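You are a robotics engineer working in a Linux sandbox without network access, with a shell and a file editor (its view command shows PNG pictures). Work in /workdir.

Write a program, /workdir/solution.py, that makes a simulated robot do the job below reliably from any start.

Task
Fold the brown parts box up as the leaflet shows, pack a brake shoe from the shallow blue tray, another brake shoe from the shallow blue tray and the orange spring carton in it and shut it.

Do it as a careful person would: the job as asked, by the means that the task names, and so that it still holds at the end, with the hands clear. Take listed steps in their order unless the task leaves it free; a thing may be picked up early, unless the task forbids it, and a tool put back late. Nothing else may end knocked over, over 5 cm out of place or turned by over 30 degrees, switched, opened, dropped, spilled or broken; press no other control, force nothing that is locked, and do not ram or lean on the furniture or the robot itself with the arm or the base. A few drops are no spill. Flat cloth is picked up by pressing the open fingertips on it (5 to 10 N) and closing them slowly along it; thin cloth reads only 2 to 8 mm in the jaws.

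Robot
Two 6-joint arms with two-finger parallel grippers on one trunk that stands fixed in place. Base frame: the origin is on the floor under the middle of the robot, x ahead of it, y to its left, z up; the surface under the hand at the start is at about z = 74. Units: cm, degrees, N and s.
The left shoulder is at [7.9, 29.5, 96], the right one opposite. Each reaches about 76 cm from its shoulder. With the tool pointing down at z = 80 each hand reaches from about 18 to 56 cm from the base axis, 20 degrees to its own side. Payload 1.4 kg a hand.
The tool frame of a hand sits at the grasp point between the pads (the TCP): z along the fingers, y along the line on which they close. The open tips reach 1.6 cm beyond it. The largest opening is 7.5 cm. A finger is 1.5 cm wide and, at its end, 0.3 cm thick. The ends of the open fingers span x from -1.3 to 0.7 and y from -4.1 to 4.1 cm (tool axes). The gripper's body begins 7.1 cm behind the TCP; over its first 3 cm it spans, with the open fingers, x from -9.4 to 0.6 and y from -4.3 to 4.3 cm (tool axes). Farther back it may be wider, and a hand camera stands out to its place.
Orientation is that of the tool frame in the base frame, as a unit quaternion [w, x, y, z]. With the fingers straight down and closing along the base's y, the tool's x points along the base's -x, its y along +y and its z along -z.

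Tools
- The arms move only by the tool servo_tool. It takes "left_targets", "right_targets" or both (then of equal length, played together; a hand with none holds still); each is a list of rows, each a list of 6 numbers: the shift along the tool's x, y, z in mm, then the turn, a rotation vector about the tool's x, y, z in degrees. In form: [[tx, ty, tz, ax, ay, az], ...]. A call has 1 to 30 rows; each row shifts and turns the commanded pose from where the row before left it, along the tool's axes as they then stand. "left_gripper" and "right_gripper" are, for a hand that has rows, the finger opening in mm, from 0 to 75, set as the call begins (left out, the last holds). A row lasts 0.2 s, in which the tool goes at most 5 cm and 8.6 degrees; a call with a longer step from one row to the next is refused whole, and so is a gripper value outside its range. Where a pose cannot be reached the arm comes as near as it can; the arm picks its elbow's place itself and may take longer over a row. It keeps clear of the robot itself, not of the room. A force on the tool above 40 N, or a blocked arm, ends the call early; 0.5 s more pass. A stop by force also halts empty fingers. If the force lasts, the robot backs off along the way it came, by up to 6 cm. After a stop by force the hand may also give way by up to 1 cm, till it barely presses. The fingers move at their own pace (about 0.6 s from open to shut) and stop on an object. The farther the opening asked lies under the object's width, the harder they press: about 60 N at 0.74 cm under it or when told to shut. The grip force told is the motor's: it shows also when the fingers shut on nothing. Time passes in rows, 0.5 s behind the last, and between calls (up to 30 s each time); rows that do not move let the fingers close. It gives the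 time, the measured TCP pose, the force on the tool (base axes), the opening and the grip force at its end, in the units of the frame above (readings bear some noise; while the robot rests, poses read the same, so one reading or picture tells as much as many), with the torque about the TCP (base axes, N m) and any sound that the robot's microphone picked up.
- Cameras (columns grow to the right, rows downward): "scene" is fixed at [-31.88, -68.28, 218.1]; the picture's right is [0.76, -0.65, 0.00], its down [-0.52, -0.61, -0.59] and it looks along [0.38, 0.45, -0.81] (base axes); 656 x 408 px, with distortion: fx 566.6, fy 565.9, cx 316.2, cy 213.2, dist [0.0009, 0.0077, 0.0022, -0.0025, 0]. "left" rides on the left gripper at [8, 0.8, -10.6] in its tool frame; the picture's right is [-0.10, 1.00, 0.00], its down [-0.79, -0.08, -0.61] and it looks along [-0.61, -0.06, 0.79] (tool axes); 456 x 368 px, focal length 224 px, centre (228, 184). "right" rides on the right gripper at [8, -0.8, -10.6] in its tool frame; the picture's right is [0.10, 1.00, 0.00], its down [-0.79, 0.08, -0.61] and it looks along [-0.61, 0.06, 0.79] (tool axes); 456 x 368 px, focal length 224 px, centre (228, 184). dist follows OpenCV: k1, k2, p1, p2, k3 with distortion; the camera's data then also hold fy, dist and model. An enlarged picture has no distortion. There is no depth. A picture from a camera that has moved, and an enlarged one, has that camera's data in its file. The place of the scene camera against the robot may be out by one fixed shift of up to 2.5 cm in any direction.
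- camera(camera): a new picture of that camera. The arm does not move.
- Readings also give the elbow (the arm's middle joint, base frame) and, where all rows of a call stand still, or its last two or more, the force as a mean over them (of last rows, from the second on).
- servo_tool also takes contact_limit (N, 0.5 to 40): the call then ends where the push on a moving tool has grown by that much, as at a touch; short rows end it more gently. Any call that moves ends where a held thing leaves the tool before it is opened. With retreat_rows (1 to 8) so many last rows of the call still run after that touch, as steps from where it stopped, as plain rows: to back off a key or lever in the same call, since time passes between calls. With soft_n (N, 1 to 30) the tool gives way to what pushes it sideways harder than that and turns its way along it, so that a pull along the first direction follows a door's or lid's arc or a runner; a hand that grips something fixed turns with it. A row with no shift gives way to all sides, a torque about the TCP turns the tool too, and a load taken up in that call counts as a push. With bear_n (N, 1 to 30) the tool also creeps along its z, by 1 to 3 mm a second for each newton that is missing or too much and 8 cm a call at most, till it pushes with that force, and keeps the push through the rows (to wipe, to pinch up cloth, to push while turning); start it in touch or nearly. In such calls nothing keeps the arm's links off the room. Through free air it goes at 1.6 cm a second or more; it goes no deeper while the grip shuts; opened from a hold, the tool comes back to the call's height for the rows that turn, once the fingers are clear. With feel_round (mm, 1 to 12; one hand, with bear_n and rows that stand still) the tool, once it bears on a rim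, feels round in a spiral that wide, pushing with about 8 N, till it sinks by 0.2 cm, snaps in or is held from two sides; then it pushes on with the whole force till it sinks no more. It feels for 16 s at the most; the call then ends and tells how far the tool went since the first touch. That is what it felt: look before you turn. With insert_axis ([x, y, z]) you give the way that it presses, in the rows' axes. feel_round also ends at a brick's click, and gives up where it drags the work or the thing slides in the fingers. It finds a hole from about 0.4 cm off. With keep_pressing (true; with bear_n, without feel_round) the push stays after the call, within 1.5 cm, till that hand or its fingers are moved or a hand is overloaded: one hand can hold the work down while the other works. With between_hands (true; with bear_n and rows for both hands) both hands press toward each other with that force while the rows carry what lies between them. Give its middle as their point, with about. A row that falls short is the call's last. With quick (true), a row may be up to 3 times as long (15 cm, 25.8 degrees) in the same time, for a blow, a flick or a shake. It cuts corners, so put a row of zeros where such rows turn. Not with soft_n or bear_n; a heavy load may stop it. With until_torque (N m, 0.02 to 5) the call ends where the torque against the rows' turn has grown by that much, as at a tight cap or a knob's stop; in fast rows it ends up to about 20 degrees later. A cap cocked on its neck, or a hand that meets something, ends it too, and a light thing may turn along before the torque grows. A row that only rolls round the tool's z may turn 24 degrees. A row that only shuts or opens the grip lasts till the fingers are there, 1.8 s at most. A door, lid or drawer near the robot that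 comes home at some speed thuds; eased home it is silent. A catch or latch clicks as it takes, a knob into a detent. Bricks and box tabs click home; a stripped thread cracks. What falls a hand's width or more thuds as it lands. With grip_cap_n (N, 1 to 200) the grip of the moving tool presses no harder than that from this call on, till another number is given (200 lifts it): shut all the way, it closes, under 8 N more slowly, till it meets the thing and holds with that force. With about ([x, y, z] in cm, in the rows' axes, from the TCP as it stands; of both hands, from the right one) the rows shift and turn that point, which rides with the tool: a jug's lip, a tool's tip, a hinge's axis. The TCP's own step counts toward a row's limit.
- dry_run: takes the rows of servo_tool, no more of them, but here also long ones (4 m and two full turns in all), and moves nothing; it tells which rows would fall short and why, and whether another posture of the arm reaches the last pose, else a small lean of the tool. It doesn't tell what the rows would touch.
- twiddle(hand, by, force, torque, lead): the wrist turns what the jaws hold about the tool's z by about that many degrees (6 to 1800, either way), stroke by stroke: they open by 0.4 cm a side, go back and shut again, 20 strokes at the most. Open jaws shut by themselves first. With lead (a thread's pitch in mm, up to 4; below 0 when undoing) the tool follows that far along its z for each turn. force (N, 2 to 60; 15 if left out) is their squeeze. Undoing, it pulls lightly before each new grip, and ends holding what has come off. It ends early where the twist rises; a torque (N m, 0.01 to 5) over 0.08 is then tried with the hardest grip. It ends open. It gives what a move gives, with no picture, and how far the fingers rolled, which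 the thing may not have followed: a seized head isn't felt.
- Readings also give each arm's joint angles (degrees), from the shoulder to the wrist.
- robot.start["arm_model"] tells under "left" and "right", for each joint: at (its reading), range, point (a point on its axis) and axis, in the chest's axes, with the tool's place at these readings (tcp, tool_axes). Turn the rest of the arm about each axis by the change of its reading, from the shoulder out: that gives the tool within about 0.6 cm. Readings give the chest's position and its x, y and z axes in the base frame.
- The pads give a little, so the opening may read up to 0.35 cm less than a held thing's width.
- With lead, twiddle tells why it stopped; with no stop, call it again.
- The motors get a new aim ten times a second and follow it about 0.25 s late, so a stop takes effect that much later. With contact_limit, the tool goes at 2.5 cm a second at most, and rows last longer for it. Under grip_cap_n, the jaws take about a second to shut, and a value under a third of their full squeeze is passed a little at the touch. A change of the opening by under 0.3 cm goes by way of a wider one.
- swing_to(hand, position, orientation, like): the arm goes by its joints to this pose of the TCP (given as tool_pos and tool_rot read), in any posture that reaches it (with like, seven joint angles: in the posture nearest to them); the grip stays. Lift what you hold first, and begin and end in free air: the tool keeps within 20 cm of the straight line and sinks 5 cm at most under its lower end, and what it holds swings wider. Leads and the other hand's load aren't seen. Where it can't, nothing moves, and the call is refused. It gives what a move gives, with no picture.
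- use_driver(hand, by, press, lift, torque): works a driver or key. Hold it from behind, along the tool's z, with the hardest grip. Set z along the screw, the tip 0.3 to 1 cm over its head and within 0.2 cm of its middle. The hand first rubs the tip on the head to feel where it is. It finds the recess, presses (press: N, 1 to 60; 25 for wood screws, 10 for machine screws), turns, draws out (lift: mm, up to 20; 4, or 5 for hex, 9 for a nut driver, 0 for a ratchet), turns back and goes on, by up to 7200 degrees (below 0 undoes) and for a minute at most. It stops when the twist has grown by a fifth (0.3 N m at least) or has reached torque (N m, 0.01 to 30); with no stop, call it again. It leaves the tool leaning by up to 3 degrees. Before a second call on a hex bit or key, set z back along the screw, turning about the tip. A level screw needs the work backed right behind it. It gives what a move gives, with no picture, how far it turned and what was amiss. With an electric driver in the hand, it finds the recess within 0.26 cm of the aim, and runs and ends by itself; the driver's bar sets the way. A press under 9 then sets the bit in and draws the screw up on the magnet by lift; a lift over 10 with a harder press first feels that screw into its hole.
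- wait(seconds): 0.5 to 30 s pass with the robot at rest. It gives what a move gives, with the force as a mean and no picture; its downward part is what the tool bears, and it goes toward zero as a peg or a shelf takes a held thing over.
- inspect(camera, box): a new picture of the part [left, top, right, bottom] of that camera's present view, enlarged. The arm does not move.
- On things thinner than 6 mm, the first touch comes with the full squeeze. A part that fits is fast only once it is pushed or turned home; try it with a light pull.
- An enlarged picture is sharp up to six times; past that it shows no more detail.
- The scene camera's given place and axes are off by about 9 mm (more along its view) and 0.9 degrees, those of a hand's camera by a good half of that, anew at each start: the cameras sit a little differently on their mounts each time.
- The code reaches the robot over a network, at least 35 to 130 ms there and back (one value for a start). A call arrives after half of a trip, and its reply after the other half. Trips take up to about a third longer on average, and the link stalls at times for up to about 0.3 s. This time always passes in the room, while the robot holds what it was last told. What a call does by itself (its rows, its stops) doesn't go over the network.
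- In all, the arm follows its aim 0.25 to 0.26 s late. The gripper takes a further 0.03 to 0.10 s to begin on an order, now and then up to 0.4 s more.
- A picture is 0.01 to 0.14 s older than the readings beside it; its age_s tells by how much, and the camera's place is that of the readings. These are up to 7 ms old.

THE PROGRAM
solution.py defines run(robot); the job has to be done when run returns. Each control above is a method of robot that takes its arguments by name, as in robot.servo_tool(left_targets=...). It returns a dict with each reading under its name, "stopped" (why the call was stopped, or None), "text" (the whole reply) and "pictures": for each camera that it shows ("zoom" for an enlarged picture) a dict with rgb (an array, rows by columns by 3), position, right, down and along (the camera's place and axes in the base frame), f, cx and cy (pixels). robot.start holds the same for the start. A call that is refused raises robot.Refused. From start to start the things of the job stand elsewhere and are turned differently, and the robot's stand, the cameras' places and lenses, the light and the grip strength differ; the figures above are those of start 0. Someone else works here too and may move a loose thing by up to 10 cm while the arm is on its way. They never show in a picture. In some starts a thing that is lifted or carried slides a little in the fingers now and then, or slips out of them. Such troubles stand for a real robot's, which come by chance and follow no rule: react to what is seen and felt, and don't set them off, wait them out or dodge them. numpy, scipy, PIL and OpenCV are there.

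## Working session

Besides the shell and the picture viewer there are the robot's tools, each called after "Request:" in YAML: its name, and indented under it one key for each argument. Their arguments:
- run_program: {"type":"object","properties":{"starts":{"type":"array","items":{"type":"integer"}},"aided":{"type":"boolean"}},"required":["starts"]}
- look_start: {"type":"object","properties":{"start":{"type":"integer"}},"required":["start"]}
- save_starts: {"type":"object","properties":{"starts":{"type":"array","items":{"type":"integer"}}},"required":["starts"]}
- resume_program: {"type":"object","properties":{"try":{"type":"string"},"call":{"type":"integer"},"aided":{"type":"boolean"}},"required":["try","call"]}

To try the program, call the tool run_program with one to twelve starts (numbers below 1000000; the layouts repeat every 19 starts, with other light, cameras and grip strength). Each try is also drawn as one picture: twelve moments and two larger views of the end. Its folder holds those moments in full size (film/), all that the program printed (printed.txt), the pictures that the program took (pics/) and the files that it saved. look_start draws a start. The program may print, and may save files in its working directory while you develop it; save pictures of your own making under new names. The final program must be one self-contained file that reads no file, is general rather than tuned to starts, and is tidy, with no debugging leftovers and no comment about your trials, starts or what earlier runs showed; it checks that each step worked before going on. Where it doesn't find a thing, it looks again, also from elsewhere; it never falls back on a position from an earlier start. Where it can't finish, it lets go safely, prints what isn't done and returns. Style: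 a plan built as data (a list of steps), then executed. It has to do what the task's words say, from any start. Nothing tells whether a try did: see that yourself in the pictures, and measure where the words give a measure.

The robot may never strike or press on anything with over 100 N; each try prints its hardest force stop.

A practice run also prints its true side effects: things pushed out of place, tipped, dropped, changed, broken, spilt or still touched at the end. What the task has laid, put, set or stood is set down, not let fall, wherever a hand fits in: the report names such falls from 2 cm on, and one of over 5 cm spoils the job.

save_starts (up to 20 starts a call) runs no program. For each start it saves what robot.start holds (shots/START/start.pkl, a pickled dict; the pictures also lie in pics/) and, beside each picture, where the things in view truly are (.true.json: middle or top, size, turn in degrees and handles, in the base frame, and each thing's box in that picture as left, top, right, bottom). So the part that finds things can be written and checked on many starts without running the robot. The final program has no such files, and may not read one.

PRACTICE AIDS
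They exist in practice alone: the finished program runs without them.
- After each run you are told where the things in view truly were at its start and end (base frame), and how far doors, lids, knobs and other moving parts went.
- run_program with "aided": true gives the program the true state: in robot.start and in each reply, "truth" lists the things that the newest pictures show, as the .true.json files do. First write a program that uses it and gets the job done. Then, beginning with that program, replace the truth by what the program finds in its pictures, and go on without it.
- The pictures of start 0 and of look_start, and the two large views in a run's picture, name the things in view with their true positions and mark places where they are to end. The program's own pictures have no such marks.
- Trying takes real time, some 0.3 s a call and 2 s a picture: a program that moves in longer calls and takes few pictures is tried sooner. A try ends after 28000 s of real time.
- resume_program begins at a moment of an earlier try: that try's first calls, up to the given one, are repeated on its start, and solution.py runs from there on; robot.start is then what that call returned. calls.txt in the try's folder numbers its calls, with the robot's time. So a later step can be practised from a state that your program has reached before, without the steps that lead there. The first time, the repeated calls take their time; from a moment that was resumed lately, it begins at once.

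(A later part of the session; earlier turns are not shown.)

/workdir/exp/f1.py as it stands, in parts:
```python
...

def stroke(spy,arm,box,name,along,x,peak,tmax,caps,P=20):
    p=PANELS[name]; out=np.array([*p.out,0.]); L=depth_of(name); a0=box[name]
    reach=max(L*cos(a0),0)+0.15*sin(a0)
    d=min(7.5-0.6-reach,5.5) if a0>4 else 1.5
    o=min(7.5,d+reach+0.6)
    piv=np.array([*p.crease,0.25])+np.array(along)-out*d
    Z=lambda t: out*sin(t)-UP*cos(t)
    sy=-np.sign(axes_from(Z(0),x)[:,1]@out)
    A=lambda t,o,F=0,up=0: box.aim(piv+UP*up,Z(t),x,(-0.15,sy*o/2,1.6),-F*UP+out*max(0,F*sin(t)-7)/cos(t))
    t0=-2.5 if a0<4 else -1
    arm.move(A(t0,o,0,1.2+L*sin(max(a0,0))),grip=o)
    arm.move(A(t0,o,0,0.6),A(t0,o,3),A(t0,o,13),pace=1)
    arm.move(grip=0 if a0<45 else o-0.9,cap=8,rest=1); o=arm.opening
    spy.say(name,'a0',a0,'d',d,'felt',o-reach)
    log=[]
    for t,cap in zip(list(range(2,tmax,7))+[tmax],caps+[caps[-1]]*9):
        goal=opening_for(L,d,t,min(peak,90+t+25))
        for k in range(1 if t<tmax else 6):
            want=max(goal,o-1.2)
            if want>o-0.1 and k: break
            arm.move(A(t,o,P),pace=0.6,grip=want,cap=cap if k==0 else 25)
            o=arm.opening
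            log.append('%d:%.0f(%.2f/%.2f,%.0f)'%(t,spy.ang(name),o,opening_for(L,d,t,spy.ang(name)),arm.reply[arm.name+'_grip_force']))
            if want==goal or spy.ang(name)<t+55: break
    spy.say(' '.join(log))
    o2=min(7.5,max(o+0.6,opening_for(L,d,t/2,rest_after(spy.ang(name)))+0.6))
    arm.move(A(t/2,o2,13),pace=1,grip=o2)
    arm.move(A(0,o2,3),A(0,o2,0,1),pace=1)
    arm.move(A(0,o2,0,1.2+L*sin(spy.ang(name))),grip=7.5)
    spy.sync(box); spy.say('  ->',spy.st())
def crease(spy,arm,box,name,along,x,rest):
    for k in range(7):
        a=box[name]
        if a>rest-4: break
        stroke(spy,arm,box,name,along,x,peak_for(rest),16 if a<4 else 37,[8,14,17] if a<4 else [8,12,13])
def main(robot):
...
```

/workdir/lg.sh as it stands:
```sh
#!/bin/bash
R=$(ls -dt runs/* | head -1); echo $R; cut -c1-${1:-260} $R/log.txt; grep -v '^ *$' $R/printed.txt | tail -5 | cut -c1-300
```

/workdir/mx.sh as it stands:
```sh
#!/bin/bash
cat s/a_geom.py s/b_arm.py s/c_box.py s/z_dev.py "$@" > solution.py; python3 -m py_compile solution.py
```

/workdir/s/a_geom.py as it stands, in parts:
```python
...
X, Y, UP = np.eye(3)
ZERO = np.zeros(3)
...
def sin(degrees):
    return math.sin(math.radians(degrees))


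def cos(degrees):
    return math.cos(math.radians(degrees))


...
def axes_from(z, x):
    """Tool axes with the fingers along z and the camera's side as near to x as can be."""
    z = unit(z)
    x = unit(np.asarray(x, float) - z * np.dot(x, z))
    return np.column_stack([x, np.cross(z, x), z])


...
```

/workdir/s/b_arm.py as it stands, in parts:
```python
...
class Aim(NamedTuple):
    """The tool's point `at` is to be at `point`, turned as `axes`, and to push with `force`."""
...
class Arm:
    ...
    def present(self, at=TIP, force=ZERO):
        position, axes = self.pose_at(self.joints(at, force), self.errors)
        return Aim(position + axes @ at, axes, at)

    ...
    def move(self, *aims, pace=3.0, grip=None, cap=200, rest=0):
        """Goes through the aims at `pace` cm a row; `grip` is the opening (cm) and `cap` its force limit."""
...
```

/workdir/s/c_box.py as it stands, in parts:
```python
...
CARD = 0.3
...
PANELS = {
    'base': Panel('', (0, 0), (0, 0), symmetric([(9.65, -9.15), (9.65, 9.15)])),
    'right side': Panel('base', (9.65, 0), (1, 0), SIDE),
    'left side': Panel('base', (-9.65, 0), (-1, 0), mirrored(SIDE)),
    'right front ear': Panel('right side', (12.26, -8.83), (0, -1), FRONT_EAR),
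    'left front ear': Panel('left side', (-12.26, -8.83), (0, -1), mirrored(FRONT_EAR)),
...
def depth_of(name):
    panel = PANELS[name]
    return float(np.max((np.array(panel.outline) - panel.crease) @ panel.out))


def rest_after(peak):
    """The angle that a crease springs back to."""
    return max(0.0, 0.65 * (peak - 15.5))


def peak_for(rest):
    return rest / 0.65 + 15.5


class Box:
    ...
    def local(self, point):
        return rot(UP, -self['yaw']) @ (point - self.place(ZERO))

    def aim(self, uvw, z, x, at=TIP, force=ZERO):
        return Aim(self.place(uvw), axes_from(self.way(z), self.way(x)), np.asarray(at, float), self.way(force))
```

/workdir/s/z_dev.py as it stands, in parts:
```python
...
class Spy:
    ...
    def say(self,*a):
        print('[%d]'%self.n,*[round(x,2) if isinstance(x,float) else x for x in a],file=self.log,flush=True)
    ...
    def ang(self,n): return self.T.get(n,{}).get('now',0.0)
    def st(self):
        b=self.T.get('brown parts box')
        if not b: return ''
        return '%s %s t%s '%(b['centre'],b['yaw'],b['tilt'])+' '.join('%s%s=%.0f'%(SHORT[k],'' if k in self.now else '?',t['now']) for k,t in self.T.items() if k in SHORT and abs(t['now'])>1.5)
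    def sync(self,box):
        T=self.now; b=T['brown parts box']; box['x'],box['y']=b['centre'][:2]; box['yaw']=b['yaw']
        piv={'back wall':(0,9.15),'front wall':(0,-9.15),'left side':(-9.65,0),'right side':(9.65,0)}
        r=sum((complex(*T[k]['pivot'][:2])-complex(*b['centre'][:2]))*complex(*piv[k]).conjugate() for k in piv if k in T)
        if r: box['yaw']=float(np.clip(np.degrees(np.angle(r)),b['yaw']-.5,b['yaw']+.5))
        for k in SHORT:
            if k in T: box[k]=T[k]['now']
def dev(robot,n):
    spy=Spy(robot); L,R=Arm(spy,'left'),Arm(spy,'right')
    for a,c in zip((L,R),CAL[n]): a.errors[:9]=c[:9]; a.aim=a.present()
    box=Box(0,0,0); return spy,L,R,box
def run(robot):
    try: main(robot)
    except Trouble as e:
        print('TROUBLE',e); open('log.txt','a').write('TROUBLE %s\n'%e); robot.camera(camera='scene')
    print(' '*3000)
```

```bash
cd /workdir && ./lg.sh
```

```text
runs/022_start12
[3] ['brown parts box', 'brake shoe', 'inside', 'orange spring carton', 'right side', 'right back ear', 'back wall', 'right front ear', 'front wall', 'wall top', 'left side', 'inner wall', 'left back ear', 'green t-shirt', 'right lid wing']
[6] right side a0 0.0 d 1.5 felt 1.14
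[9] 2:7(6.23/6.59,10) 9:16(6.17/6.54,15) 16:24(6.09/6.47,11)
[12]   -> [33.4, 17.9, 74.1] -4.0 t0 RS=5
[15] right side a0 5.1 d 1.81 felt 1.68
[21] 2:10(6.78/6.87,7) 9:7(5.83/6.85,0) 16:7(4.79/6.71,0) 23:7(3.60/6.47,0) 30:7(2.80/6.13,0) 37:7(1.65/5.69,0)
[24]   -> [33.8, 18.0, 74.1] -3.0 t0 RS=7
[27] right side a0 6.9 d 1.82 felt 1.65
[33] 2:12(6.73/6.87,6) 9:21(6.63/6.79,11) 16:30(6.51/6.69,11) 23:40(6.14/6.55,8) 30:38(5.10/6.57,0) 37:16(3.91/6.09,0)
[36]   -> [33.1, 18.3, 74.1] -3.0 t0 RS=16
[39] right side a0 15.6 d 1.95 felt 1.82
TROUBLE the left arm was halted: stopped in row 3 (left hand): the force on the tool passed its limit at 40 N (the readings are from after the stop); the commanded pose is now the measured one
TROUBLE the left arm was halted: stopped in row 3 (left hand): the force on the tool passed its limit at 40 N (the readings are from after the stop); the commanded pose is now the measured one
```

```bash
cd /workdir && python3 - <<'E'
s=open('exp/f1.py').read()
s=s.replace("peak,tmax,caps,P=20)","peak,tmax,caps,P=15)")
s=s.replace("""            arm.move(A(t,o,P),pace=0.6,grip=want,cap=cap if k==0 else 25)""","""            arm.move(A(t,o,P),pace=0.8,grip=0 if spy.ang(name)<t+50 else want,cap=cap if spy.ang(name)<t+50 else 20)""")
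s=s.replace("%.2f,%.0f)'%(t,","%.2f,%.0f,F%.0f)'%(t,").replace("arm.reply[arm.name+'_grip_force']))","arm.reply[arm.name+'_grip_force'],np.linalg.norm(arm.reply[arm.name+'_wrist_force'])))")
s=s.replace("[8,12,13]","[10,14,14]")
open('exp/f1.py','w').write(s)
E
sed -i "s/print('TROUBLE',e); open/open/" s/z_dev.py; ./mx.sh exp/f1.py
```

```text
(no output)
```

Request:
run_program:
  starts: [12]
  aided: true

```text
start 12: the program ran to its end; ended at 138 s after 73 calls; force stops 0; side effects: none; picture: runs/023_start12/film.png
truly, at the start (base frame, cm): brown parts box middle [33.1, 17.9, 74.1], turned -4.0 degrees; brake shoe middle [37.2, -21.4, 75.4], turned 109.0 degrees; brown parts box inside top [33.1, 18.1, 74.3], turned -4.0 degrees; brake shoe middle [46.3, -18.7, 75.4], turned 102.0 degrees; orange spring carton middle [55.4, -16.1, 75.4], turned 102.0 degrees; green t-shirt middle [35.5, -53.3, 79.3], its own corners (two of the hem, then the upper outer ends) [[42.1, -52.4, 74.6], [40.9, -49.8, 74.5], [44.2, -53.5, 74.5], [37.7, -42.7, 79.8]], the middle of its top edge [32.3, -49.6, 84.7], 11% lying open; brown parts box front wall middle [32.4, 6.2, 74.1], turned to -0.0 degrees (shut 90.0, open 0.0); large white tub middle [48.5, -54.0, 78.2], turned -90.0 degrees; brown parts box wall top middle [32.2, 3.3, 74.1], turned to -0.0 degrees (shut 90.0, open 0.0); brown parts box inner wall middle [32.0, 0.5, 74.1], turned to -0.0 degrees (shut 90.0, open 0.0); brown parts box left side middle [20.9, 18.7, 74.1], turned to 0.0 degrees (shut 90.0, open 0.0); brown parts box right front ear middle [44.5, 5.4, 74.1], turned to -0.0 degrees (shut 90.0, open 0.0); brown parts box right side middle [45.3, 17.1, 74.1], turned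 to 0.0 degrees (shut 90.0, open 0.0); brown parts box back wall middle [33.9, 29.6, 74.1], turned to -0.0 degrees (shut 90.0, open 0.0); red t-shirt middle [59.3, -53.4, 79.3], its own corners (two of the hem, then the upper outer ends) [[58.4, -46.9, 74.6], [55.8, -48.1, 74.5], [59.5, -44.8, 74.5], [48.7, -51.3, 79.8]], the middle of its top edge [55.6, -56.7, 84.7], 11% lying open; brown parts box left back ear middle [21.7, 30.4, 74.1], turned to 0.0 degrees (shut 90.0, open 0.0)
truly, at the end (base frame, cm): brown parts box middle [36.8, 18.1, 74.1], turned -1.0 degrees; brake shoe middle [37.2, -21.4, 75.4], turned 109.0 degrees; brown parts box inside top [36.8, 18.3, 74.3], turned -1.0 degrees; brake shoe middle [46.3, -18.7, 75.4], turned 102.0 degrees; orange spring carton middle [55.4, -16.1, 75.4], turned 102.0 degrees; brown parts box left side middle [24.6, 18.3, 74.2], turned to 0.1 degrees (shut 90.0, open 0.0); brown parts box left back ear middle [24.8, 30.0, 74.2], turned to 0.3 degrees (shut 90.0, open 0.0); brown parts box back wall middle [37.0, 29.9, 74.1], turned to 0.0 degrees (shut 90.0, open 0.0); brown parts box front wall middle [36.6, 6.4, 74.2], turned to 0.0 degrees (shut 90.0, open 0.0); brown parts box left lid wing middle [25.9, 41.6, 74.2], turned to 0.0 degrees (shut 90.0, open 0.0); brown parts box wall top middle [36.6, 3.5, 74.2], turned to 0.1 degrees (shut 90.0, open 0.0); green t-shirt middle [35.5, -53.3, 79.3], its own corners (two of the hem, then the upper outer ends) [[42.1, -52.4, 74.6], [40.9, -49.8, 74.5], [44.2, -53.5, 74.5], [37.7, -42.7, 79.8]], the middle of its top edge [32.3, -49.6, 84.7], 11% lying open; brown parts box lid middle [37.1, 41.1, 74.1], turned to -0.0 degrees (shut 90.0, open 0.0); brown parts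 box inner wall middle [36.5, 0.7, 74.2], turned to 0.1 degrees (shut 90.0, open 0.0); brown parts box right side middle [49.0, 18.0, 74.2], turned to 0.2 degrees (shut 90.0, open 0.0); brown parts box right back ear middle [49.2, 29.6, 74.2], turned to 0.4 degrees (shut 90.0, open 0.0)
truly, parts that move: brown parts box front wall turns from 90 (shut) to 0 (open) degrees: -0 at the start, -0 to 0.4 on the way, 0 at the end; brown parts box wall top turns from 90 (shut) to 0 (open) degrees: -0 at the start, -0 to 0.1 on the way, 0.1 at the end; brown parts box inner wall turns from 90 (shut) to 0 (open) degrees: -0 at the start, -0 to 0.1 on the way, 0.1 at the end; brown parts box left side turns from 90 (shut) to 0 (open) degrees: 0 at the start, 0 to 0.1 on the way, 0.1 at the end; brown parts box right front ear turns from 90 (shut) to 0 (open) degrees: -0 at the start, -0 to 0.2 on the way, 0.2 at the end; brown parts box right side turns from 90 (shut) to 0 (open) degrees: 0 at the start, 0 to 7.6 on the way, 0.2 at the end; brown parts box back wall turns from 90 (shut) to 0 (open) degrees: -0 at the start, -0 to 0.1 on the way, 0 at the end; brown parts box left back ear turns from 90 (shut) to 0 (open) degrees: 0 at the start, 0 to 0.3 on the way, 0.3 at the end
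```

```bash
cd /workdir && ./lg.sh 330
```

```text
runs/023_start12
[3] ['brown parts box', 'brake shoe', 'inside', 'orange spring carton', 'right side', 'right back ear', 'back wall', 'right front ear', 'front wall', 'wall top', 'left side', 'inner wall', 'left back ear', 'green t-shirt', 'right lid wing']
[6] right side a0 0.0 d 1.5 felt 1.14
[9] 2:6(6.23/6.59,10,F16) 9:0(3.39/6.47,0,F14) 16:0(1.09/6.26,0,F16)
[12]   -> [33.9, 17.9, 74.1] -3.0 t0 
[15] right side a0 0.1 d 1.5 felt 1.05
[18] 2:0(2.27/6.59,1,F16) 9:0(0.00/6.48,18,F14) 16:0(0.00/6.27,18,F12)
[21]   -> [34.5, 17.9, 74.1] -3.0 t0 
[24] right side a0 0.2 d 1.5 felt 1.1
[27] 2:7(6.23/6.59,7,F15) 9:0(5.12/6.47,0,F14) 16:0(2.85/6.26,0,F14)
[30]   -> [35.0, 18.0, 74.1] -2.0 t0 
[33] right side a0 0.1 d 1.5 felt 1.13
[36] 2:6(6.21/6.59,8,F15) 9:0(4.81/6.47,0,F13) 16:0(3.19/6.26,0,F13)
[39]   -> [35.5, 18.0, 74.1] -2.0 t0 
[42] right side a0 0.1 d 1.5 felt 1.09
[45] 2:1(4.93/6.59,0,F16) 9:1(0.00/6.49,45,F15) 16:1(0.00/6.29,44,F12)
[48]   -> [36.2, 18.0, 74.1] -1.0 t0 
[51] right side a0 1.0 d 1.5 felt 1.1
[54] 2:8(6.14/6.58,5,F14) 9:0(5.12/6.47,0,F13) 16:0(3.13/6.26,0,F16)
[57]   -> [36.6, 18.1, 74.1] -1.0 t0 
[60] right side a0 0.1 d 1.5 felt 0.84
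[63] 2:7(5.91/6.59,9,F16) 9:0(3.60/6.47,0,F13) 16:0(1.96/6.26,0,F13)
[66]   -> [37.0, 18.1, 74.1] -1.0 t0 
TROUBLE the left arm was halted: row 5 (row 5: the arm would meet the robot's body; short by 0.6 cm and 1.0 degrees)
```

```bash
cd /workdir && cat > exp/f2.py <<'E'
def main(robot):
    spy,L,R,box=dev(robot,12); arm=L
    R.move(Aim(np.array([25.,-35,92]),axes_from(-UP,-X)))
    L.move(Aim(np.array([40.,18,84]),axes_from(-UP,-Y)))
    spy.camera(camera='scene'); spy.sync(box)
    name='right side'; out=X; x=-Y
    piv=np.array([9.65-1.9,0,0.25]); Z=lambda t: out*sin(t)-UP*cos(t); sy=-np.sign(axes_from(Z(0),x)[:,1]@out)
    A=lambda t,o,F=0,up=0,S=0: box.aim(piv+UP*up,Z(t),x,(-0.15,sy*o/2,1.6),-F*UP-out*S)
    def down(P):
        spy.sync(box); arm.move(A(-2.5,7.3,0,1.2),grip=7.3); arm.move(A(-2.5,7.3,3),A(-2.5,7.3,P),pace=1)
    def up(): arm.move(A(-2.5,7.3,3),A(-2.5,7.3,0,1.2),pace=1)
    S=lambda: '%.0f(%.2f,%.0f,x%.2f,F%.0f)'%(spy.ang(name),arm.opening,arm.reply['left_grip_force'],box.local(arm.present(np.array([-.15,sy*arm.opening/2,1.6])).point)[0]-piv[0],np.linalg.norm(arm.reply['left_wrist_force']))
    for P in (8,15):
        down(P); log=[]
        for cap in (6,9,12,15,18,22,26):
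            arm.move(grip=4,cap=cap,rest=1); log.append('%d:'%cap+S())
            if arm.opening<5.5: break
        spy.say('P',P,*log); up()
    for P,cap,side,re in ((15,12,0,0),(15,12,5,0),(15,18,5,0),(20,18,0,0),(15,12,5,1),(15,12,0,1),(15,18,5,1)):
        down(13); arm.move(grip=4,cap=8,rest=1); o=arm.opening; arm.move(A(-2.5,o,P,0,side),pace=1,grip=4,cap=cap,rest=1); log=[S()]
        for t in (1,4,7,10):
            arm.move(A(t,o,P,0,side),pace=1,**(dict(grip=4,cap=cap) if re else {})); log.append('%d:'%t+S())
            if spy.ang(name)<2: break
        spy.say(P,cap,side,re,*log,spy.st()); up()
E
./mx.sh exp/f2.py
```

```text
(no output)
```

Request:
run_program:
  starts: [12]
  aided: true

```text
start 12: the program ran to its end; ended at 146 s after 76 calls; force stops 0; side effects: none; picture: runs/024_start12/film.png
truly, at the start (base frame, cm): brown parts box middle [33.1, 17.9, 74.1], turned -4.0 degrees; brake shoe middle [37.2, -21.4, 75.4], turned 109.0 degrees; brown parts box inside top [33.1, 18.1, 74.3], turned -4.0 degrees; brake shoe middle [46.3, -18.7, 75.4], turned 102.0 degrees; orange spring carton middle [55.4, -16.1, 75.4], turned 102.0 degrees; green t-shirt middle [35.5, -53.3, 79.3], its own corners (two of the hem, then the upper outer ends) [[42.1, -52.4, 74.6], [40.9, -49.8, 74.5], [44.2, -53.5, 74.5], [37.7, -42.7, 79.8]], the middle of its top edge [32.3, -49.6, 84.7], 11% lying open; brown parts box front wall middle [32.4, 6.2, 74.1], turned to -0.0 degrees (shut 90.0, open 0.0); large white tub middle [48.5, -54.0, 78.2], turned -90.0 degrees; brown parts box wall top middle [32.2, 3.3, 74.1], turned to -0.0 degrees (shut 90.0, open 0.0); brown parts box inner wall middle [32.0, 0.5, 74.1], turned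 to -0.0 degrees (shut 90.0, open 0.0); brown parts box left side middle [20.9, 18.7, 74.1], turned to 0.0 degrees (shut 90.0, open 0.0); brown parts box right front ear middle [44.5, 5.4, 74.1], turned to -0.0 degrees (shut 90.0, open 0.0); brown parts box right side middle [45.3, 17.1, 74.1], turned to 0.0 degrees (shut 90.0, open 0.0); brown parts box back wall middle [33.9, 29.6, 74.1], turned to -0.0 degrees (shut 90.0, open 0.0); red t-shirt middle [59.3, -53.4, 79.3], its own corners (two of the hem, then the upper outer ends) [[58.4, -46.9, 74.6], [55.8, -48.1, 74.5], [59.5, -44.8, 74.5], [48.7, -51.3, 79.8]], the middle of its top edge [55.6, -56.7, 84.7], 11% lying open; brown parts box left back ear middle [21.7, 30.4, 74.1], turned to 0.0 degrees (shut 90.0, open 0.0)
truly, at the end (base frame, cm): brown parts box middle [27.2, 19.0, 74.1], turned -7.0 degrees; brake shoe middle [37.2, -21.4, 75.4], turned 109.0 degrees; brown parts box inside top [27.2, 19.2, 74.3], turned -7.0 degrees; brake shoe middle [46.3, -18.7, 75.4], turned 102.0 degrees; orange spring carton middle [55.4, -16.1, 75.4], turned 102.0 degrees; brown parts box right side middle [39.3, 17.6, 74.5], turned to 7.0 degrees (shut 90.0, open 0.0); brown parts box right back ear middle [40.6, 29.1, 74.5], turned to 0.1 degrees (shut 90.0, open 0.0); brown parts box right front ear middle [37.9, 5.9, 74.5], turned to 0.2 degrees (shut 90.0, open 0.0); brown parts box front wall middle [25.8, 7.3, 74.2], turned to 0.3 degrees (shut 90.0, open 0.0); brown parts box back wall middle [28.5, 30.6, 74.1], turned to -0.0 degrees (shut 90.0, open 0.0); brown parts box wall top middle [25.4, 4.5, 74.2], turned to -0.1 degrees (shut 90.0, open 0.0); brown parts box inner wall middle [25.1, 1.6, 74.2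], turned to -0.1 degrees (shut 90.0, open 0.0); brown parts box right lid wing middle [41.0, 40.8, 74.2], turned to 0.1 degrees (shut 90.0, open 0.0); brown parts box left side middle [15.0, 20.4, 74.2], turned to 0.1 degrees (shut 90.0, open 0.0); green t-shirt middle [35.5, -53.3, 79.3], its own corners (two of the hem, then the upper outer ends) [[42.1, -52.4, 74.6], [40.9, -49.8, 74.5], [44.2, -53.5, 74.5], [37.7, -42.7, 79.8]], the middle of its top edge [32.3, -49.6, 84.7], 11% lying open; brown parts box lid middle [29.9, 41.8, 74.1], turned to 0.0 degrees (shut 90.0, open 0.0)
truly, parts that move: brown parts box front wall turns from 90 (shut) to 0 (open) degrees: -0 at the start, -0 to 0.4 on the way, 0.3 at the end; brown parts box wall top turns from 90 (shut) to 0 (open) degrees: -0 at the start, -0.1 to -0 on the way, -0.1 at the end; brown parts box inner wall turns from 90 (shut) to 0 (open) degrees: -0 at the start, -0.1 to -0 on the way, -0.1 at the end; brown parts box left side turns from 90 (shut) to 0 (open) degrees: 0 at the start, 0 to 0.1 on the way, 0.1 at the end; brown parts box right front ear turns from 90 (shut) to 0 (open) degrees: -0 at the start, -0.1 to 0.3 on the way, 0.2 at the end; brown parts box right side turns from 90 (shut) to 0 (open) degrees: 0 at the start, 0 to 20.1 on the way, 7 at the end; brown parts box back wall turns from 90 (shut) to 0 (open) degrees: -0 at the start, -0 to 0.2 on the way, -0 at the end; brown parts box left back ear turns from 90 (shut) to 0 (open) degrees: 0 at the start, 0 to 0 on the way, 0 at the end
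```

```bash
cd /workdir && ./lg.sh 330
```

```text
runs/024_start12
[9] P 8 6:0(6.46,3,x0.58,F10) 9:1(6.16,7,x0.80,F11) 12:1(5.87,7,x1.02,F8) 15:3(4.64,14,x1.94,F13)
[15] P 15 6:1(6.78,4,x0.20,F18) 9:2(5.78,7,x1.00,F15) 12:2(5.26,10,x1.44,F18)
[21] 15 12 0 0 2(6.18,8,x0.71,F16) 1:1(4.91,1,x1.08,F16) [31.3, 18.2, 74.1] -5.0 t0 
[30] 15 12 5 0 2(6.01,12,x0.26,F16) 1:6(6.02,11,x0.16,F16) 4:10(6.00,11,x0.06,F16) 7:13(5.98,10,x0.04,F15) 10:16(5.94,8,x0.01,F15) [31.4, 18.2, 74.1] -5.0 t0 RS=16
[39] 15 18 5 0 3(6.16,17,x0.24,F16) 1:8(5.78,14,x0.42,F14) 4:10(5.22,13,x0.71,F16) 7:13(4.78,16,x1.02,F15) 10:15(4.78,17,x0.81,F17) [30.6, 18.3, 74.1] -5.0 t0 RS=15
[48] 20 18 0 0 5(6.17,17,x0.70,F21) 1:9(6.15,16,x0.65,F20) 4:13(6.15,14,x0.59,F21) 7:17(6.09,14,x0.60,F18) 10:20(6.04,15,x0.58,F19) [30.0, 18.4, 74.1] -5.0 t0 RS=20
[57] 15 12 5 1 5(6.66,9,x-0.19,F17) 1:9(6.64,8,x-0.29,F17) 4:13(6.17,8,x-0.09,F15) 7:16(6.13,7,x-0.13,F16) 10:5(4.73,0,x0.05,F17) [28.8, 18.6, 74.1] -6.0 t0 RS=5
[66] 15 12 0 1 6(5.59,8,x1.22,F15) 1:10(5.33,10,x1.33,F15) 4:13(5.33,10,x1.32,F15) 7:16(5.33,8,x1.28,F14) 10:20(5.33,7,x1.26,F12) [29.0, 18.6, 74.1] -6.0 t0 RS=20
[75] 15 18 5 1 7(6.16,17,x0.18,F17) 1:12(5.87,15,x0.26,F16) 4:15(5.48,11,x0.54,F15) 7:17(4.84,15,x0.84,F15) 10:20(4.77,15,x0.84,F15) [27.8, 18.9, 74.1] -6.0 t0 RS=20
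```

```bash
cd /workdir && cat > exp/f3.py <<'E'
def opening_for(depth, inset, tilt, angle):
    """The opening at which the outer finger holds a panel at `angle`."""
    lean = angle - 90 - tilt
    reach = depth if lean < 0 else min(depth, (inset * sin(tilt) + CARD / 2) / cos(lean))
    return inset * cos(tilt) - CARD / 2 * sin(tilt) - reach * sin(lean) + CARD / 2 * (cos(lean) if lean < 0 else 1 / cos(lean))

def stroke(spy,arm,box,name,along,x,peak,tmax,cap,P=19,side=3):
    p=PANELS[name]; out=np.array([*p.out,0.]); L=depth_of(name); a0=box[name]
    reach=max(L*cos(a0),0)+0.15*sin(a0)
    d=min(7.5-0.5-reach,5.5)
    o=min(7.5,d+reach+0.5)
    piv=np.array([*p.crease,0.25])+np.array(along)-out*d
    Z=lambda t: out*sin(t)-UP*cos(t)
    sy=-np.sign(axes_from(Z(0),x)[:,1]@out)
    A=lambda t,o,F=0,up=0,S=0: box.aim(piv+UP*up,Z(t),x,(-0.15,sy*o/2,1.6),-F*UP+out*max(-S,(F*sin(t)-8)/cos(t)))
    S=lambda t: '%d:%.0f(%.2f/%.2f,%.0f,F%.0f)'%(t,spy.ang(name),arm.opening,opening_for(L,d,t,spy.ang(name)),arm.reply[arm.name+'_grip_force'],np.linalg.norm(arm.reply[arm.name+'_wrist_force']))
    t0=-2.5 if a0<4 else -1
    arm.move(A(t0,o,0,1.2+L*sin(max(a0,0))),grip=o)
    arm.move(A(t0,o,0,0.6),A(t0,o,3),A(t0,o,P),pace=1)
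    goal=opening_for(L,d,tmax,min(peak,90+tmax+25))
    arm.move(grip=goal,cap=6,rest=1); o=arm.opening
    spy.say(name,'a0',a0,'d',d,'felt',o-reach,'goal',goal)
    arm.move(A(t0,o,P,0,side),pace=1,grip=goal,cap=cap,rest=1)
    log=[S(t0)]
    for t in list(range(2,tmax,7))+[tmax]:
        o=arm.opening
        arm.move(A(t,o,P,0,side),pace=0.8); log.append(S(t))
    spy.say(' '.join(log)); o=arm.opening
    o2=min(7.5,max(o+0.6,opening_for(L,d,t/2,rest_after(spy.ang(name)))+0.6))
    arm.move(A(t/2,o2,13),pace=1,grip=o2)
    arm.move(A(0,o2,3),A(0,o2,0,1),pace=1)
    arm.move(A(0,o2,0,1.2+L*sin(spy.ang(name))),grip=7.5)
    spy.sync(box); spy.say('  ->',spy.st())
def crease(spy,arm,box,name,along,x,rest):
    for k in range(6):
        a=box[name]
        if a>rest-4: break
        stroke(spy,arm,box,name,along,x,peak_for(rest),37,13)
def main(robot):
    spy,L,R,box=dev(robot,12)
    R.move(Aim(np.array([25.,-35,92]),axes_from(-UP,-X)))
    L.move(Aim(np.array([40.,18,84]),axes_from(-UP,-Y)))
    spy.camera(camera='scene'); spy.sync(box)
    crease(spy,L,box,'right side',(0,0,0),-Y,89)
E
./mx.sh exp/f3.py
```

```text
(no output)
```

Request:
run_program:
  starts: [12]
  aided: true

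```text
start 12: the program ran to its end; ended at 92 s after 52 calls; force stops 1, the hardest at 40 N; side effects: kit box right side is still touched; picture: runs/025_start12/film.png
truly, at the start (base frame, cm): brown parts box middle [33.1, 17.9, 74.1], turned -4.0 degrees; brake shoe middle [37.2, -21.4, 75.4], turned 109.0 degrees; brown parts box inside top [33.1, 18.1, 74.3], turned -4.0 degrees; brake shoe middle [46.3, -18.7, 75.4], turned 102.0 degrees; orange spring carton middle [55.4, -16.1, 75.4], turned 102.0 degrees; green t-shirt middle [35.5, -53.3, 79.3], its own corners (two of the hem, then the upper outer ends) [[42.1, -52.4, 74.6], [40.9, -49.8, 74.5], [44.2, -53.5, 74.5], [37.7, -42.7, 79.8]], the middle of its top edge [32.3, -49.6, 84.7], 11% lying open; brown parts box front wall middle [32.4, 6.2, 74.1], turned to -0.0 degrees (shut 90.0, open 0.0); large white tub middle [48.5, -54.0, 78.2], turned -90.0 degrees; brown parts box wall top middle [32.2, 3.3, 74.1], turned to -0.0 degrees (shut 90.0, open 0.0); brown parts box inner wall middle [32.0, 0.5, 74.1], turned to -0.0 degrees (shut 90.0, open 0.0); brown parts box left side middle [20.9, 18.7, 74.1], turned to 0.0 degrees (shut 90.0, open 0.0); brown parts box right front ear middle [44.5, 5.4, 74.1], turned to -0.0 degrees (shut 90.0, open 0.0); brown parts box right side middle [45.3, 17.1, 74.1], turned to 0.0 degrees (shut 90.0, open 0.0); brown parts box back wall middle [33.9, 29.6, 74.1], turned to -0.0 degrees (shut 90.0, open 0.0); red t-shirt middle [59.3, -53.4, 79.3], its own corners (two of the hem, then the upper outer ends) [[58.4, -46.9, 74.6], [55.8, -48.1, 74.5], [59.5, -44.8, 74.5], [48.7, -51.3, 79.8]], the middle of its top edge [55.6, -56.7,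 84.7], 11% lying open; brown parts box left back ear middle [21.7, 30.4, 74.1], turned to 0.0 degrees (shut 90.0, open 0.0)
truly, at the end (base frame, cm): brown parts box middle [28.8, 18.8, 75.3], turned -2.0 degrees; brake shoe middle [37.2, -21.4, 75.4], turned 109.0 degrees; brown parts box inside top [28.8, 19.0, 75.4], turned -2.0 degrees; brake shoe middle [46.3, -18.7, 75.4], turned 102.0 degrees; orange spring carton middle [55.4, -16.1, 75.4], turned 102.0 degrees; brown parts box right side middle [40.3, 18.4, 78.0], turned to 34.1 degrees (shut 90.0, open 0.0); brown parts box right back ear middle [40.8, 30.0, 78.0], turned to 0.0 degrees (shut 90.0, open 0.0); brown parts box right front ear middle [39.9, 6.6, 77.9], turned to 0.0 degrees (shut 90.0, open 0.0); brown parts box back wall middle [29.2, 30.5, 75.3], turned to 0.0 degrees (shut 90.0, open 0.0); brown parts box front wall middle [28.3, 7.1, 75.3], turned to 0.2 degrees (shut 90.0, open 0.0); brown parts box wall top middle [28.2, 4.2, 75.3], turned to -0.0 degrees (shut 90.0, open 0.0); brown parts box inner wall middle [28.1, 1.4, 75.3], turned to -0.0 degrees (shut 90.0, open 0.0); brown parts box right lid wing middle [40.8, 41.6, 76.6], turned to 0.0 degrees (shut 90.0, open 0.0); brown parts box left side middle [16.6, 19.3, 74.0], turned to 0.2 degrees (shut 90.0, open 0.0); green t-shirt middle [35.5, -53.3, 79.3], its own corners (two of the hem, then the upper outer ends) [[42.1, -52.4, 74.6], [40.9, -49.8, 74.5], [44.2, -53.5, 74.5], [37.7, -42.7, 79.8]], the middle of its top edge [32.3, -49.6, 84.7], 11% lying open; brown parts box lid middle [29.6, 41.7, 75.4], turned to -0.0 degrees (shut 90.0, open 0.0)
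truly, parts that move: brown parts box front wall turns from 90 (shut) to 0 (open) degrees: -0 at the start, -0 to 0.4 on the way, 0.2 at the end; brown parts box wall top turns from 90 (shut) to 0 (open) degrees: -0 at the start, -0 to -0 on the way, -0 at the end; brown parts box inner wall turns from 90 (shut) to 0 (open) degrees: -0 at the start, -0 to -0 on the way, -0 at the end; brown parts box left side turns from 90 (shut) to 0 (open) degrees: 0 at the start, 0 to 0.2 on the way, 0.2 at the end; brown parts box right front ear turns from 90 (shut) to 0 (open) degrees: -0 at the start, -0 to -0 on the way, 0 at the end; brown parts box right side turns from 90 (shut) to 0 (open) degrees: 0 at the start, 0 to 58.1 on the way, 34.1 at the end; brown parts box back wall turns from 90 (shut) to 0 (open) degrees: -0 at the start, -0 to 0.1 on the way, 0 at the end; brown parts box left back ear turns from 90 (shut) to 0 (open) degrees: 0 at the start, 0 to 0.2 on the way, 0.2 at the end
```

```bash
cd /workdir && ./lg.sh 330
```

```text
runs/025_start12
[6] right side a0 0.0 d 1.9 felt 1.61 goal 0.99
[13] -2:1(6.70/7.01,9,F20) 2:6(6.67/6.99,8,F19) 9:16(6.63/6.93,14,F18) 16:26(6.52/6.84,9,F19) 23:11(5.21/6.64,0,F18) 30:11(2.33/6.34,0,F14) 37:11(0.87/5.94,0,F11)
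[16]   -> [33.4, 18.0, 74.1] -3.0 t0 RS=11
[19] right side a0 10.7 d 1.96 felt 1.86 goal 1.02
[26] -1:11(6.86/6.98,15,F19) 2:15(6.83/6.95,14,F20) 9:25(6.77/6.86,8,F21) 16:35(6.57/6.72,8,F21) 23:33(5.08/6.80,2,F17) 30:38(4.77/6.69,15,F14) 37:46(4.76/6.54,14,F12)
[29]   -> [32.3, 18.4, 74.1] -3.0 t0 RS=18
[32] right side a0 17.8 d 2.1 felt 2.13 goal 1.09
[39] -1:19(6.88/6.96,9,F19) 2:24(6.53/6.89,9,F19) 9:34(6.36/6.75,9,F20) 16:40(5.48/6.69,4,F18) 23:43(4.63/6.71,14,F17) 30:51(4.61/6.56,12,F13) 37:58(4.59/6.40,11,F15)
[42]   -> [31.2, 18.6, 74.1] -3.0 t0 RS=24
[45] right side a0 24.4 d 2.29 felt 2.25 goal 1.19
TROUBLE the left arm was halted: stopped in row 2 (left hand): the force on the tool passed its limit at 40 N (the readings are from after the stop); the commanded pose is now the measured one
```

```bash
cd /workdir && python3 - <<'E'
s=open('exp/f3.py').read()
s=s.replace("A(t0,o,3),A(t0,o,P),pace=1)","A(t0,o,3),A(t0,o,15),pace=1)")
s=s.replace("arm.move(grip=goal,cap=6,rest=1)","arm.move(grip=goal,cap=cap,rest=1)")
s=s.replace("arm.move(A(t0,o,P,0,side),pace=1,grip=goal,cap=cap,rest=1)","arm.move(A(t0,o,P,0,side),pace=1)")
s=s.replace("(F*sin(t)-8)","(F*sin(t)-9)").replace("peak_for(rest),37,13)","peak_for(rest),33,9)").replace("P=19,side=3","P=18,side=2")
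s+="""    L.move(box.aim((11,24,9),-UP,-Y)); spy.camera(camera='left'); spy.camera(camera='scene')
    crease(spy,L,box,'right lid wing',(0,1,0),-Y,95)
"""
open('exp/f3.py','w').write(s)
E
./mx.sh exp/f3.py
```

```text
(no output)
```

Request:
run_program:
  starts: [12]
  aided: true

```text
start 12: the program ran to its end; ended at 26 s after 15 calls; force stops 0; side effects: none; picture: runs/026_start12/film.png
truly, at the start (base frame, cm): brown parts box middle [33.1, 17.9, 74.1], turned -4.0 degrees; brake shoe middle [37.2, -21.4, 75.4], turned 109.0 degrees; brown parts box inside top [33.1, 18.1, 74.3], turned -4.0 degrees; brake shoe middle [46.3, -18.7, 75.4], turned 102.0 degrees; orange spring carton middle [55.4, -16.1, 75.4], turned 102.0 degrees; green t-shirt middle [35.5, -53.3, 79.3], its own corners (two of the hem, then the upper outer ends) [[42.1, -52.4, 74.6], [40.9, -49.8, 74.5], [44.2, -53.5, 74.5], [37.7, -42.7, 79.8]], the middle of its top edge [32.3, -49.6, 84.7], 11% lying open; brown parts box front wall middle [32.4, 6.2, 74.1], turned to -0.0 degrees (shut 90.0, open 0.0); large white tub middle [48.5, -54.0, 78.2], turned -90.0 degrees; brown parts box wall top middle [32.2, 3.3, 74.1], turned to -0.0 degrees (shut 90.0, open 0.0); brown parts box inner wall middle [32.0, 0.5, 74.1], turned to -0.0 degrees (shut 90.0, open 0.0); brown parts box left side middle [20.9, 18.7, 74.1], turned to 0.0 degrees (shut 90.0, open 0.0); brown parts box right front ear middle [44.5, 5.4, 74.1], turned to -0.0 degrees (shut 90.0, open 0.0); brown parts box right side middle [45.3, 17.1, 74.1], turned to 0.0 degrees (shut 90.0, open 0.0); brown parts box back wall middle [33.9, 29.6, 74.1], turned to -0.0 degrees (shut 90.0, open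 0.0); red t-shirt middle [59.3, -53.4, 79.3], its own corners (two of the hem, then the upper outer ends) [[58.4, -46.9, 74.6], [55.8, -48.1, 74.5], [59.5, -44.8, 74.5], [48.7, -51.3, 79.8]], the middle of its top edge [55.6, -56.7, 84.7], 11% lying open; brown parts box left back ear middle [21.7, 30.4, 74.1], turned to 0.0 degrees (shut 90.0, open 0.0)
truly, at the end (base frame, cm): brown parts box middle [33.6, 18.0, 74.1], turned -3.0 degrees; brake shoe middle [37.2, -21.4, 75.4], turned 109.0 degrees; brown parts box inside top [33.6, 18.1, 74.3], turned -3.0 degrees; brake shoe middle [46.3, -18.7, 75.4], turned 102.0 degrees; orange spring carton middle [55.4, -16.1, 75.4], turned 102.0 degrees; brown parts box right side middle [45.7, 17.2, 74.4], turned to 6.3 degrees (shut 90.0, open 0.0); brown parts box right back ear middle [46.4, 28.9, 74.4], turned to 0.0 degrees (shut 90.0, open 0.0); brown parts box right front ear middle [45.0, 5.5, 74.4], turned to 0.0 degrees (shut 90.0, open 0.0); brown parts box back wall middle [34.3, 29.7, 74.2], turned to 0.0 degrees (shut 90.0, open 0.0); brown parts box front wall middle [32.9, 6.3, 74.2], turned to 0.0 degrees (shut 90.0, open 0.0); brown parts box wall top middle [32.7, 3.4, 74.2], turned to -0.0 degrees (shut 90.0, open 0.0); brown parts box inner wall middle [32.5, 0.5, 74.2], turned to -0.0 degrees (shut 90.0, open 0.0); brown parts box left side middle [21.4, 18.7, 74.2], turned to 0.0 degrees (shut 90.0, open 0.0); brown parts box left back ear middle [22.1, 30.3, 74.2], turned to 0.0 degrees (shut 90.0, open 0.0); brown parts box right lid wing middle [46.1, 40.5, 74.2], turned to 0.0 degrees (shut 90.0, open 0.0); brown parts box lid middle [34.9, 40.8, 74.2], turned to -0.0 degrees (shut 90.0,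 open 0.0)
truly, parts that move: brown parts box front wall turns from 90 (shut) to 0 (open) degrees: -0 at the start, -0 to 0.1 on the way, 0 at the end; brown parts box wall top turns from 90 (shut) to 0 (open) degrees: -0 at the start, -0 to -0 on the way, -0 at the end; brown parts box inner wall turns from 90 (shut) to 0 (open) degrees: -0 at the start, -0 to -0 on the way, -0 at the end; brown parts box left side turns from 90 (shut) to 0 (open) degrees: 0 at the start, 0 to 0 on the way, 0 at the end; brown parts box right front ear turns from 90 (shut) to 0 (open) degrees: -0 at the start, -0 to -0 on the way, 0 at the end; brown parts box right side turns from 90 (shut) to 0 (open) degrees: 0 at the start, 0 to 15.8 on the way, 6.3 at the end; brown parts box back wall turns from 90 (shut) to 0 (open) degrees: -0 at the start, -0 to 0.1 on the way, 0 at the end; brown parts box left back ear turns from 90 (shut) to 0 (open) degrees: 0 at the start, 0 to 0 on the way, 0 at the end
```

```bash
cd /workdir && ./lg.sh 330
```

```text
runs/026_start12
[6] right side a0 0.0 d 1.9 felt 1.52 goal 1.12
TROUBLE the left arm was halted: stopped in row 2 (left hand): the arm was blocked (hand on something outside); the commanded pose is now the measured one
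```

```bash
cd /workdir
cat > exp/f4.py <<'E'
class Crease:
    def __init__(s,spy,arm,box,name,along,x):
        s.spy,s.arm,s.box,s.name,s.x=spy,arm,box,name,x
        p=PANELS[name]; s.out=np.array([*p.out,0.]); s.L=depth_of(name); s.h=np.array([*p.crease,0.])+along
        s.sy=np.sign(axes_from(-UP,x)[:,1]@s.out)
    def A(s,r,w,t,y,down=0,inward=0):
        return s.box.aim(s.h+s.out*r+UP*w,s.out*sin(t)-UP*cos(t),s.x,(-0.15,s.sy*y,1.6),-down*UP-inward*s.out)
    def S(s,tag):
        a=s.arm; p=s.box.local(a.present(a.aim.at,a.aim.force).point)-s.h; q=s.box.local(a.aim.point)-s.h
        return '%s:%.0f(o%.2f,g%.0f,F%.0f,e%.1f,%.1f)'%(tag,s.spy.ang(s.name),a.opening,a.reply[a.name+'_grip_force'],np.linalg.norm(a.reply[a.name+'_wrist_force']),(p-q)@s.out,(p-q)[2])
    def stroke(s,tmax=18):
        arm,A=s.arm,s.A; a0=s.box[s.name]; d=7.0-s.L*cos(a0); t0=-2.5; up=1.2+s.L*sin(a0)
        arm.move(A(-d,up,t0,-3.75),grip=7.5)
        arm.move(A(-d,.25,t0,-3.75,3),A(-d,.25,t0,-3.75,12),pace=1)
        arm.move(grip=s.L-1,cap=6,rest=1); log=[s.S('touch')]
        arm.move(A(-d,.25,t0,-arm.opening/2,16,3),pace=1,grip=s.L-1,cap=13,rest=1); y=-arm.opening/2
        arm.move(A(-d,.25,2,y,18,3),A(-d,.25,tmax,y,18,2),pace=0.8); log.append(s.S('top'))
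        arm.move(A(-d,.25,3,y,12),A(-d,.25,0,y,3),pace=1)
        arm.move(A(-d,up+.6,0,-3.75),grip=7.5)
        s.spy.sync(s.box); s.spy.say(s.name,*log,s.spy.st())
    def gather(s,D=4):
        arm,A,L=s.arm,s.A,s.L; a0=s.box[s.name]; e=L*cos(a0); o=e+1.2; depth=L*sin(a0)
        arm.move(A(e/2,depth+1.2,-2,0),grip=o)
        arm.move(A(e/2,.12,-2,0,2),A(e/2,.12,-2,0,D+2),pace=1); log=[]
        for o in (4,3,2,1.2,0):
            if o>e: continue
            a=math.degrees(math.atan2(depth,o))
            arm.move(A(L*cos(a)-o/2,.12+L*sin(a)-depth,0,0,D),pace=1,grip=o,cap=40); log.append(s.S(o))
        s.spy.say('gather',*log,s.spy.st()); s.r=L-depth
    def roll(s,peak):
        arm,A,r=s.arm,s.A,s.r; log=[]
        P=lambda a,t,D,y=0: A(r*cos(a)+.15*sin(a)*(y>0),.15+r*sin(a)-.15*cos(a)*(y>0),t,y,D)
        for t in (15,30,45):
            arm.move(P(82.5+t,t-7.5,4),P(90+t,t,5),pace=1); log.append(s.S(t))
        arm.move(P(135,45,9),pace=1); log.append(s.S('D'))
        arm.move(P(135,45,9,.8),pace=1,grip=1.6); log.append(s.S('open'))
        for a in (145,peak):
            arm.move(P(a,40,8,.8),pace=1); log.append(s.S(round(a)))
        s.spy.say('roll',*log)
        arm.move(*[P(a,max(0,(a-90)*.6),0,.8) for a in range(140,80,-10)],pace=1.5,grip=3)
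        arm.move(A(0,8,0,0))
        s.spy.sync(s.box); s.spy.say('  ->',s.spy.st())
    def fold(s,rest):
        s.arm.move(s.A(2,9,0,0)); s.spy.camera(camera='scene'); s.spy.sync(s.box)
        for k in range(4):
            if s.box[s.name]<13: s.stroke()
        s.gather(); s.roll(peak_for(rest))
def main(robot):
    spy,L,R,box=dev(robot,12)
    R.move(Aim(np.array([25.,-35,92]),axes_from(-UP,-X)))
    L.move(Aim(np.array([40.,18,84]),axes_from(-UP,-Y)))
    spy.camera(camera='scene'); spy.sync(box)
    Crease(spy,L,box,'right side',ZERO,-Y).fold(89)
    Crease(spy,L,box,'right lid wing',Y,-Y).fold(95)
E
./mx.sh exp/f4.py
```

```text
(no output)
```

Request:
run_program:
  starts: [12]
  aided: true

```text
start 12: the program ran to its end; ended at 88 s after 46 calls; force stops 0; side effects: none; picture: runs/027_start12/film.png
truly, at the start (base frame, cm): brown parts box middle [33.1, 17.9, 74.1], turned -4.0 degrees; brake shoe middle [37.2, -21.4, 75.4], turned 109.0 degrees; brown parts box inside top [33.1, 18.1, 74.3], turned -4.0 degrees; brake shoe middle [46.3, -18.7, 75.4], turned 102.0 degrees; orange spring carton middle [55.4, -16.1, 75.4], turned 102.0 degrees; green t-shirt middle [35.5, -53.3, 79.3], its own corners (two of the hem, then the upper outer ends) [[42.1, -52.4, 74.6], [40.9, -49.8, 74.5], [44.2, -53.5, 74.5], [37.7, -42.7, 79.8]], the middle of its top edge [32.3, -49.6, 84.7], 11% lying open; brown parts box front wall middle [32.4, 6.2, 74.1], turned to -0.0 degrees (shut 90.0, open 0.0); large white tub middle [48.5, -54.0, 78.2], turned -90.0 degrees; brown parts box wall top middle [32.2, 3.3, 74.1], turned to -0.0 degrees (shut 90.0, open 0.0); brown parts box inner wall middle [32.0, 0.5, 74.1], turned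 to -0.0 degrees (shut 90.0, open 0.0); brown parts box left side middle [20.9, 18.7, 74.1], turned to 0.0 degrees (shut 90.0, open 0.0); brown parts box right front ear middle [44.5, 5.4, 74.1], turned to -0.0 degrees (shut 90.0, open 0.0); brown parts box right side middle [45.3, 17.1, 74.1], turned to 0.0 degrees (shut 90.0, open 0.0); brown parts box back wall middle [33.9, 29.6, 74.1], turned to -0.0 degrees (shut 90.0, open 0.0); red t-shirt middle [59.3, -53.4, 79.3], its own corners (two of the hem, then the upper outer ends) [[58.4, -46.9, 74.6], [55.8, -48.1, 74.5], [59.5, -44.8, 74.5], [48.7, -51.3, 79.8]], the middle of its top edge [55.6, -56.7, 84.7], 11% lying open; brown parts box left back ear middle [21.7, 30.4, 74.1], turned to 0.0 degrees (shut 90.0, open 0.0)
truly, at the end (base frame, cm): brown parts box middle [25.3, 17.7, 74.1], turned 0.0 degrees; brake shoe middle [37.2, -21.4, 75.4], turned 109.0 degrees; brown parts box inside top [25.3, 17.9, 74.3], turned 0.0 degrees; brake shoe middle [46.3, -18.7, 75.4], turned 102.0 degrees; orange spring carton middle [55.4, -16.1, 75.4], turned 102.0 degrees; brown parts box right side middle [37.2, 17.8, 75.2], turned to 24.8 degrees (shut 90.0, open 0.0); brown parts box right back ear middle [37.2, 29.4, 75.2], turned to 0.0 degrees (shut 90.0, open 0.0); brown parts box right front ear middle [37.3, 6.0, 75.2], turned to -0.1 degrees (shut 90.0, open 0.0); brown parts box back wall middle [25.2, 29.4, 74.1], turned to -0.0 degrees (shut 90.0, open 0.0); brown parts box front wall middle [25.3, 6.0, 74.2], turned to 0.2 degrees (shut 90.0, open 0.0); brown parts box wall top middle [25.3, 3.1, 74.2], turned to -0.2 degrees (shut 90.0, open 0.0); brown parts box inner wall middle [25.3, 0.2, 74.2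], turned to -0.0 degrees (shut 90.0, open 0.0); brown parts box left side middle [13.0, 17.6, 74.2], turned to 0.0 degrees (shut 90.0, open 0.0); brown parts box right lid wing middle [36.3, 41.0, 74.2], turned to 0.2 degrees (shut 90.0, open 0.0); green t-shirt middle [35.5, -53.3, 79.3], its own corners (two of the hem, then the upper outer ends) [[42.1, -52.4, 74.6], [40.9, -49.8, 74.5], [44.2, -53.5, 74.5], [37.7, -42.7, 79.8]], the middle of its top edge [32.3, -49.6, 84.7], 11% lying open; brown parts box lid middle [25.1, 40.6, 74.1], turned to -0.0 degrees (shut 90.0, open 0.0)
truly, parts that move: brown parts box front wall turns from 90 (shut) to 0 (open) degrees: -0 at the start, -0 to 0.4 on the way, 0.2 at the end; brown parts box wall top turns from 90 (shut) to 0 (open) degrees: -0 at the start, -0.2 to -0 on the way, -0.2 at the end; brown parts box inner wall turns from 90 (shut) to 0 (open) degrees: -0 at the start, -0.1 to -0 on the way, -0 at the end; brown parts box left side turns from 90 (shut) to 0 (open) degrees: 0 at the start, 0 to 0 on the way, 0 at the end; brown parts box right front ear turns from 90 (shut) to 0 (open) degrees: -0 at the start, -0.1 to -0 on the way, -0.1 at the end; brown parts box right side turns from 90 (shut) to 0 (open) degrees: 0 at the start, 0 to 54.2 on the way, 24.8 at the end; brown parts box back wall turns from 90 (shut) to 0 (open) degrees: -0 at the start, -0.2 to 0.1 on the way, -0 at the end; brown parts box left back ear turns from 90 (shut) to 0 (open) degrees: 0 at the start, 0 to 0 on the way, 0 at the end
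```

```bash
cd /workdir && ./lg.sh 330
```

```text
runs/027_start12
[12] right side touch:0(o6.69,g4,F14,e-0.1,0.1) top:7(o4.10,g0,F16,e0.1,0.0) [34.2, 17.6, 74.2] -2.0 t0 RS=6
[19] right side touch:6(o6.40,g4,F14,e0.1,0.1) top:31(o4.76,g14,F14,e1.6,0.3) [33.0, 17.7, 74.1] -2.0 t0 RS=9
[26] right side touch:10(o6.43,g6,F14,e0.1,0.1) top:34(o4.74,g12,F15,e1.5,0.2) [32.1, 17.7, 74.1] -1.0 t0 RS=12
[33] right side touch:13(o6.39,g7,F14,e0.1,0.1) top:37(o4.70,g13,F14,e1.4,0.1) [30.9, 17.7, 74.1] -1.0 t0 RS=13
[40] gather 4:12(o4.09,g5,F6,e-0.1,0.1) 3:16(o3.05,g4,F2,e-0.1,0.0) 2:22(o2.12,g7,F2,e-0.1,-0.2) 1.2:29(o1.47,g16,F3,e-0.2,-0.5) 0:40(o0.88,g31,F2,e-0.6,-0.9) [27.1, 17.6, 74.3] 2.0 t1 RS=40
TROUBLE the left arm was halted: stopped in row 4 (left hand): the held thing left the tool; the commanded pose is now the measured one
```

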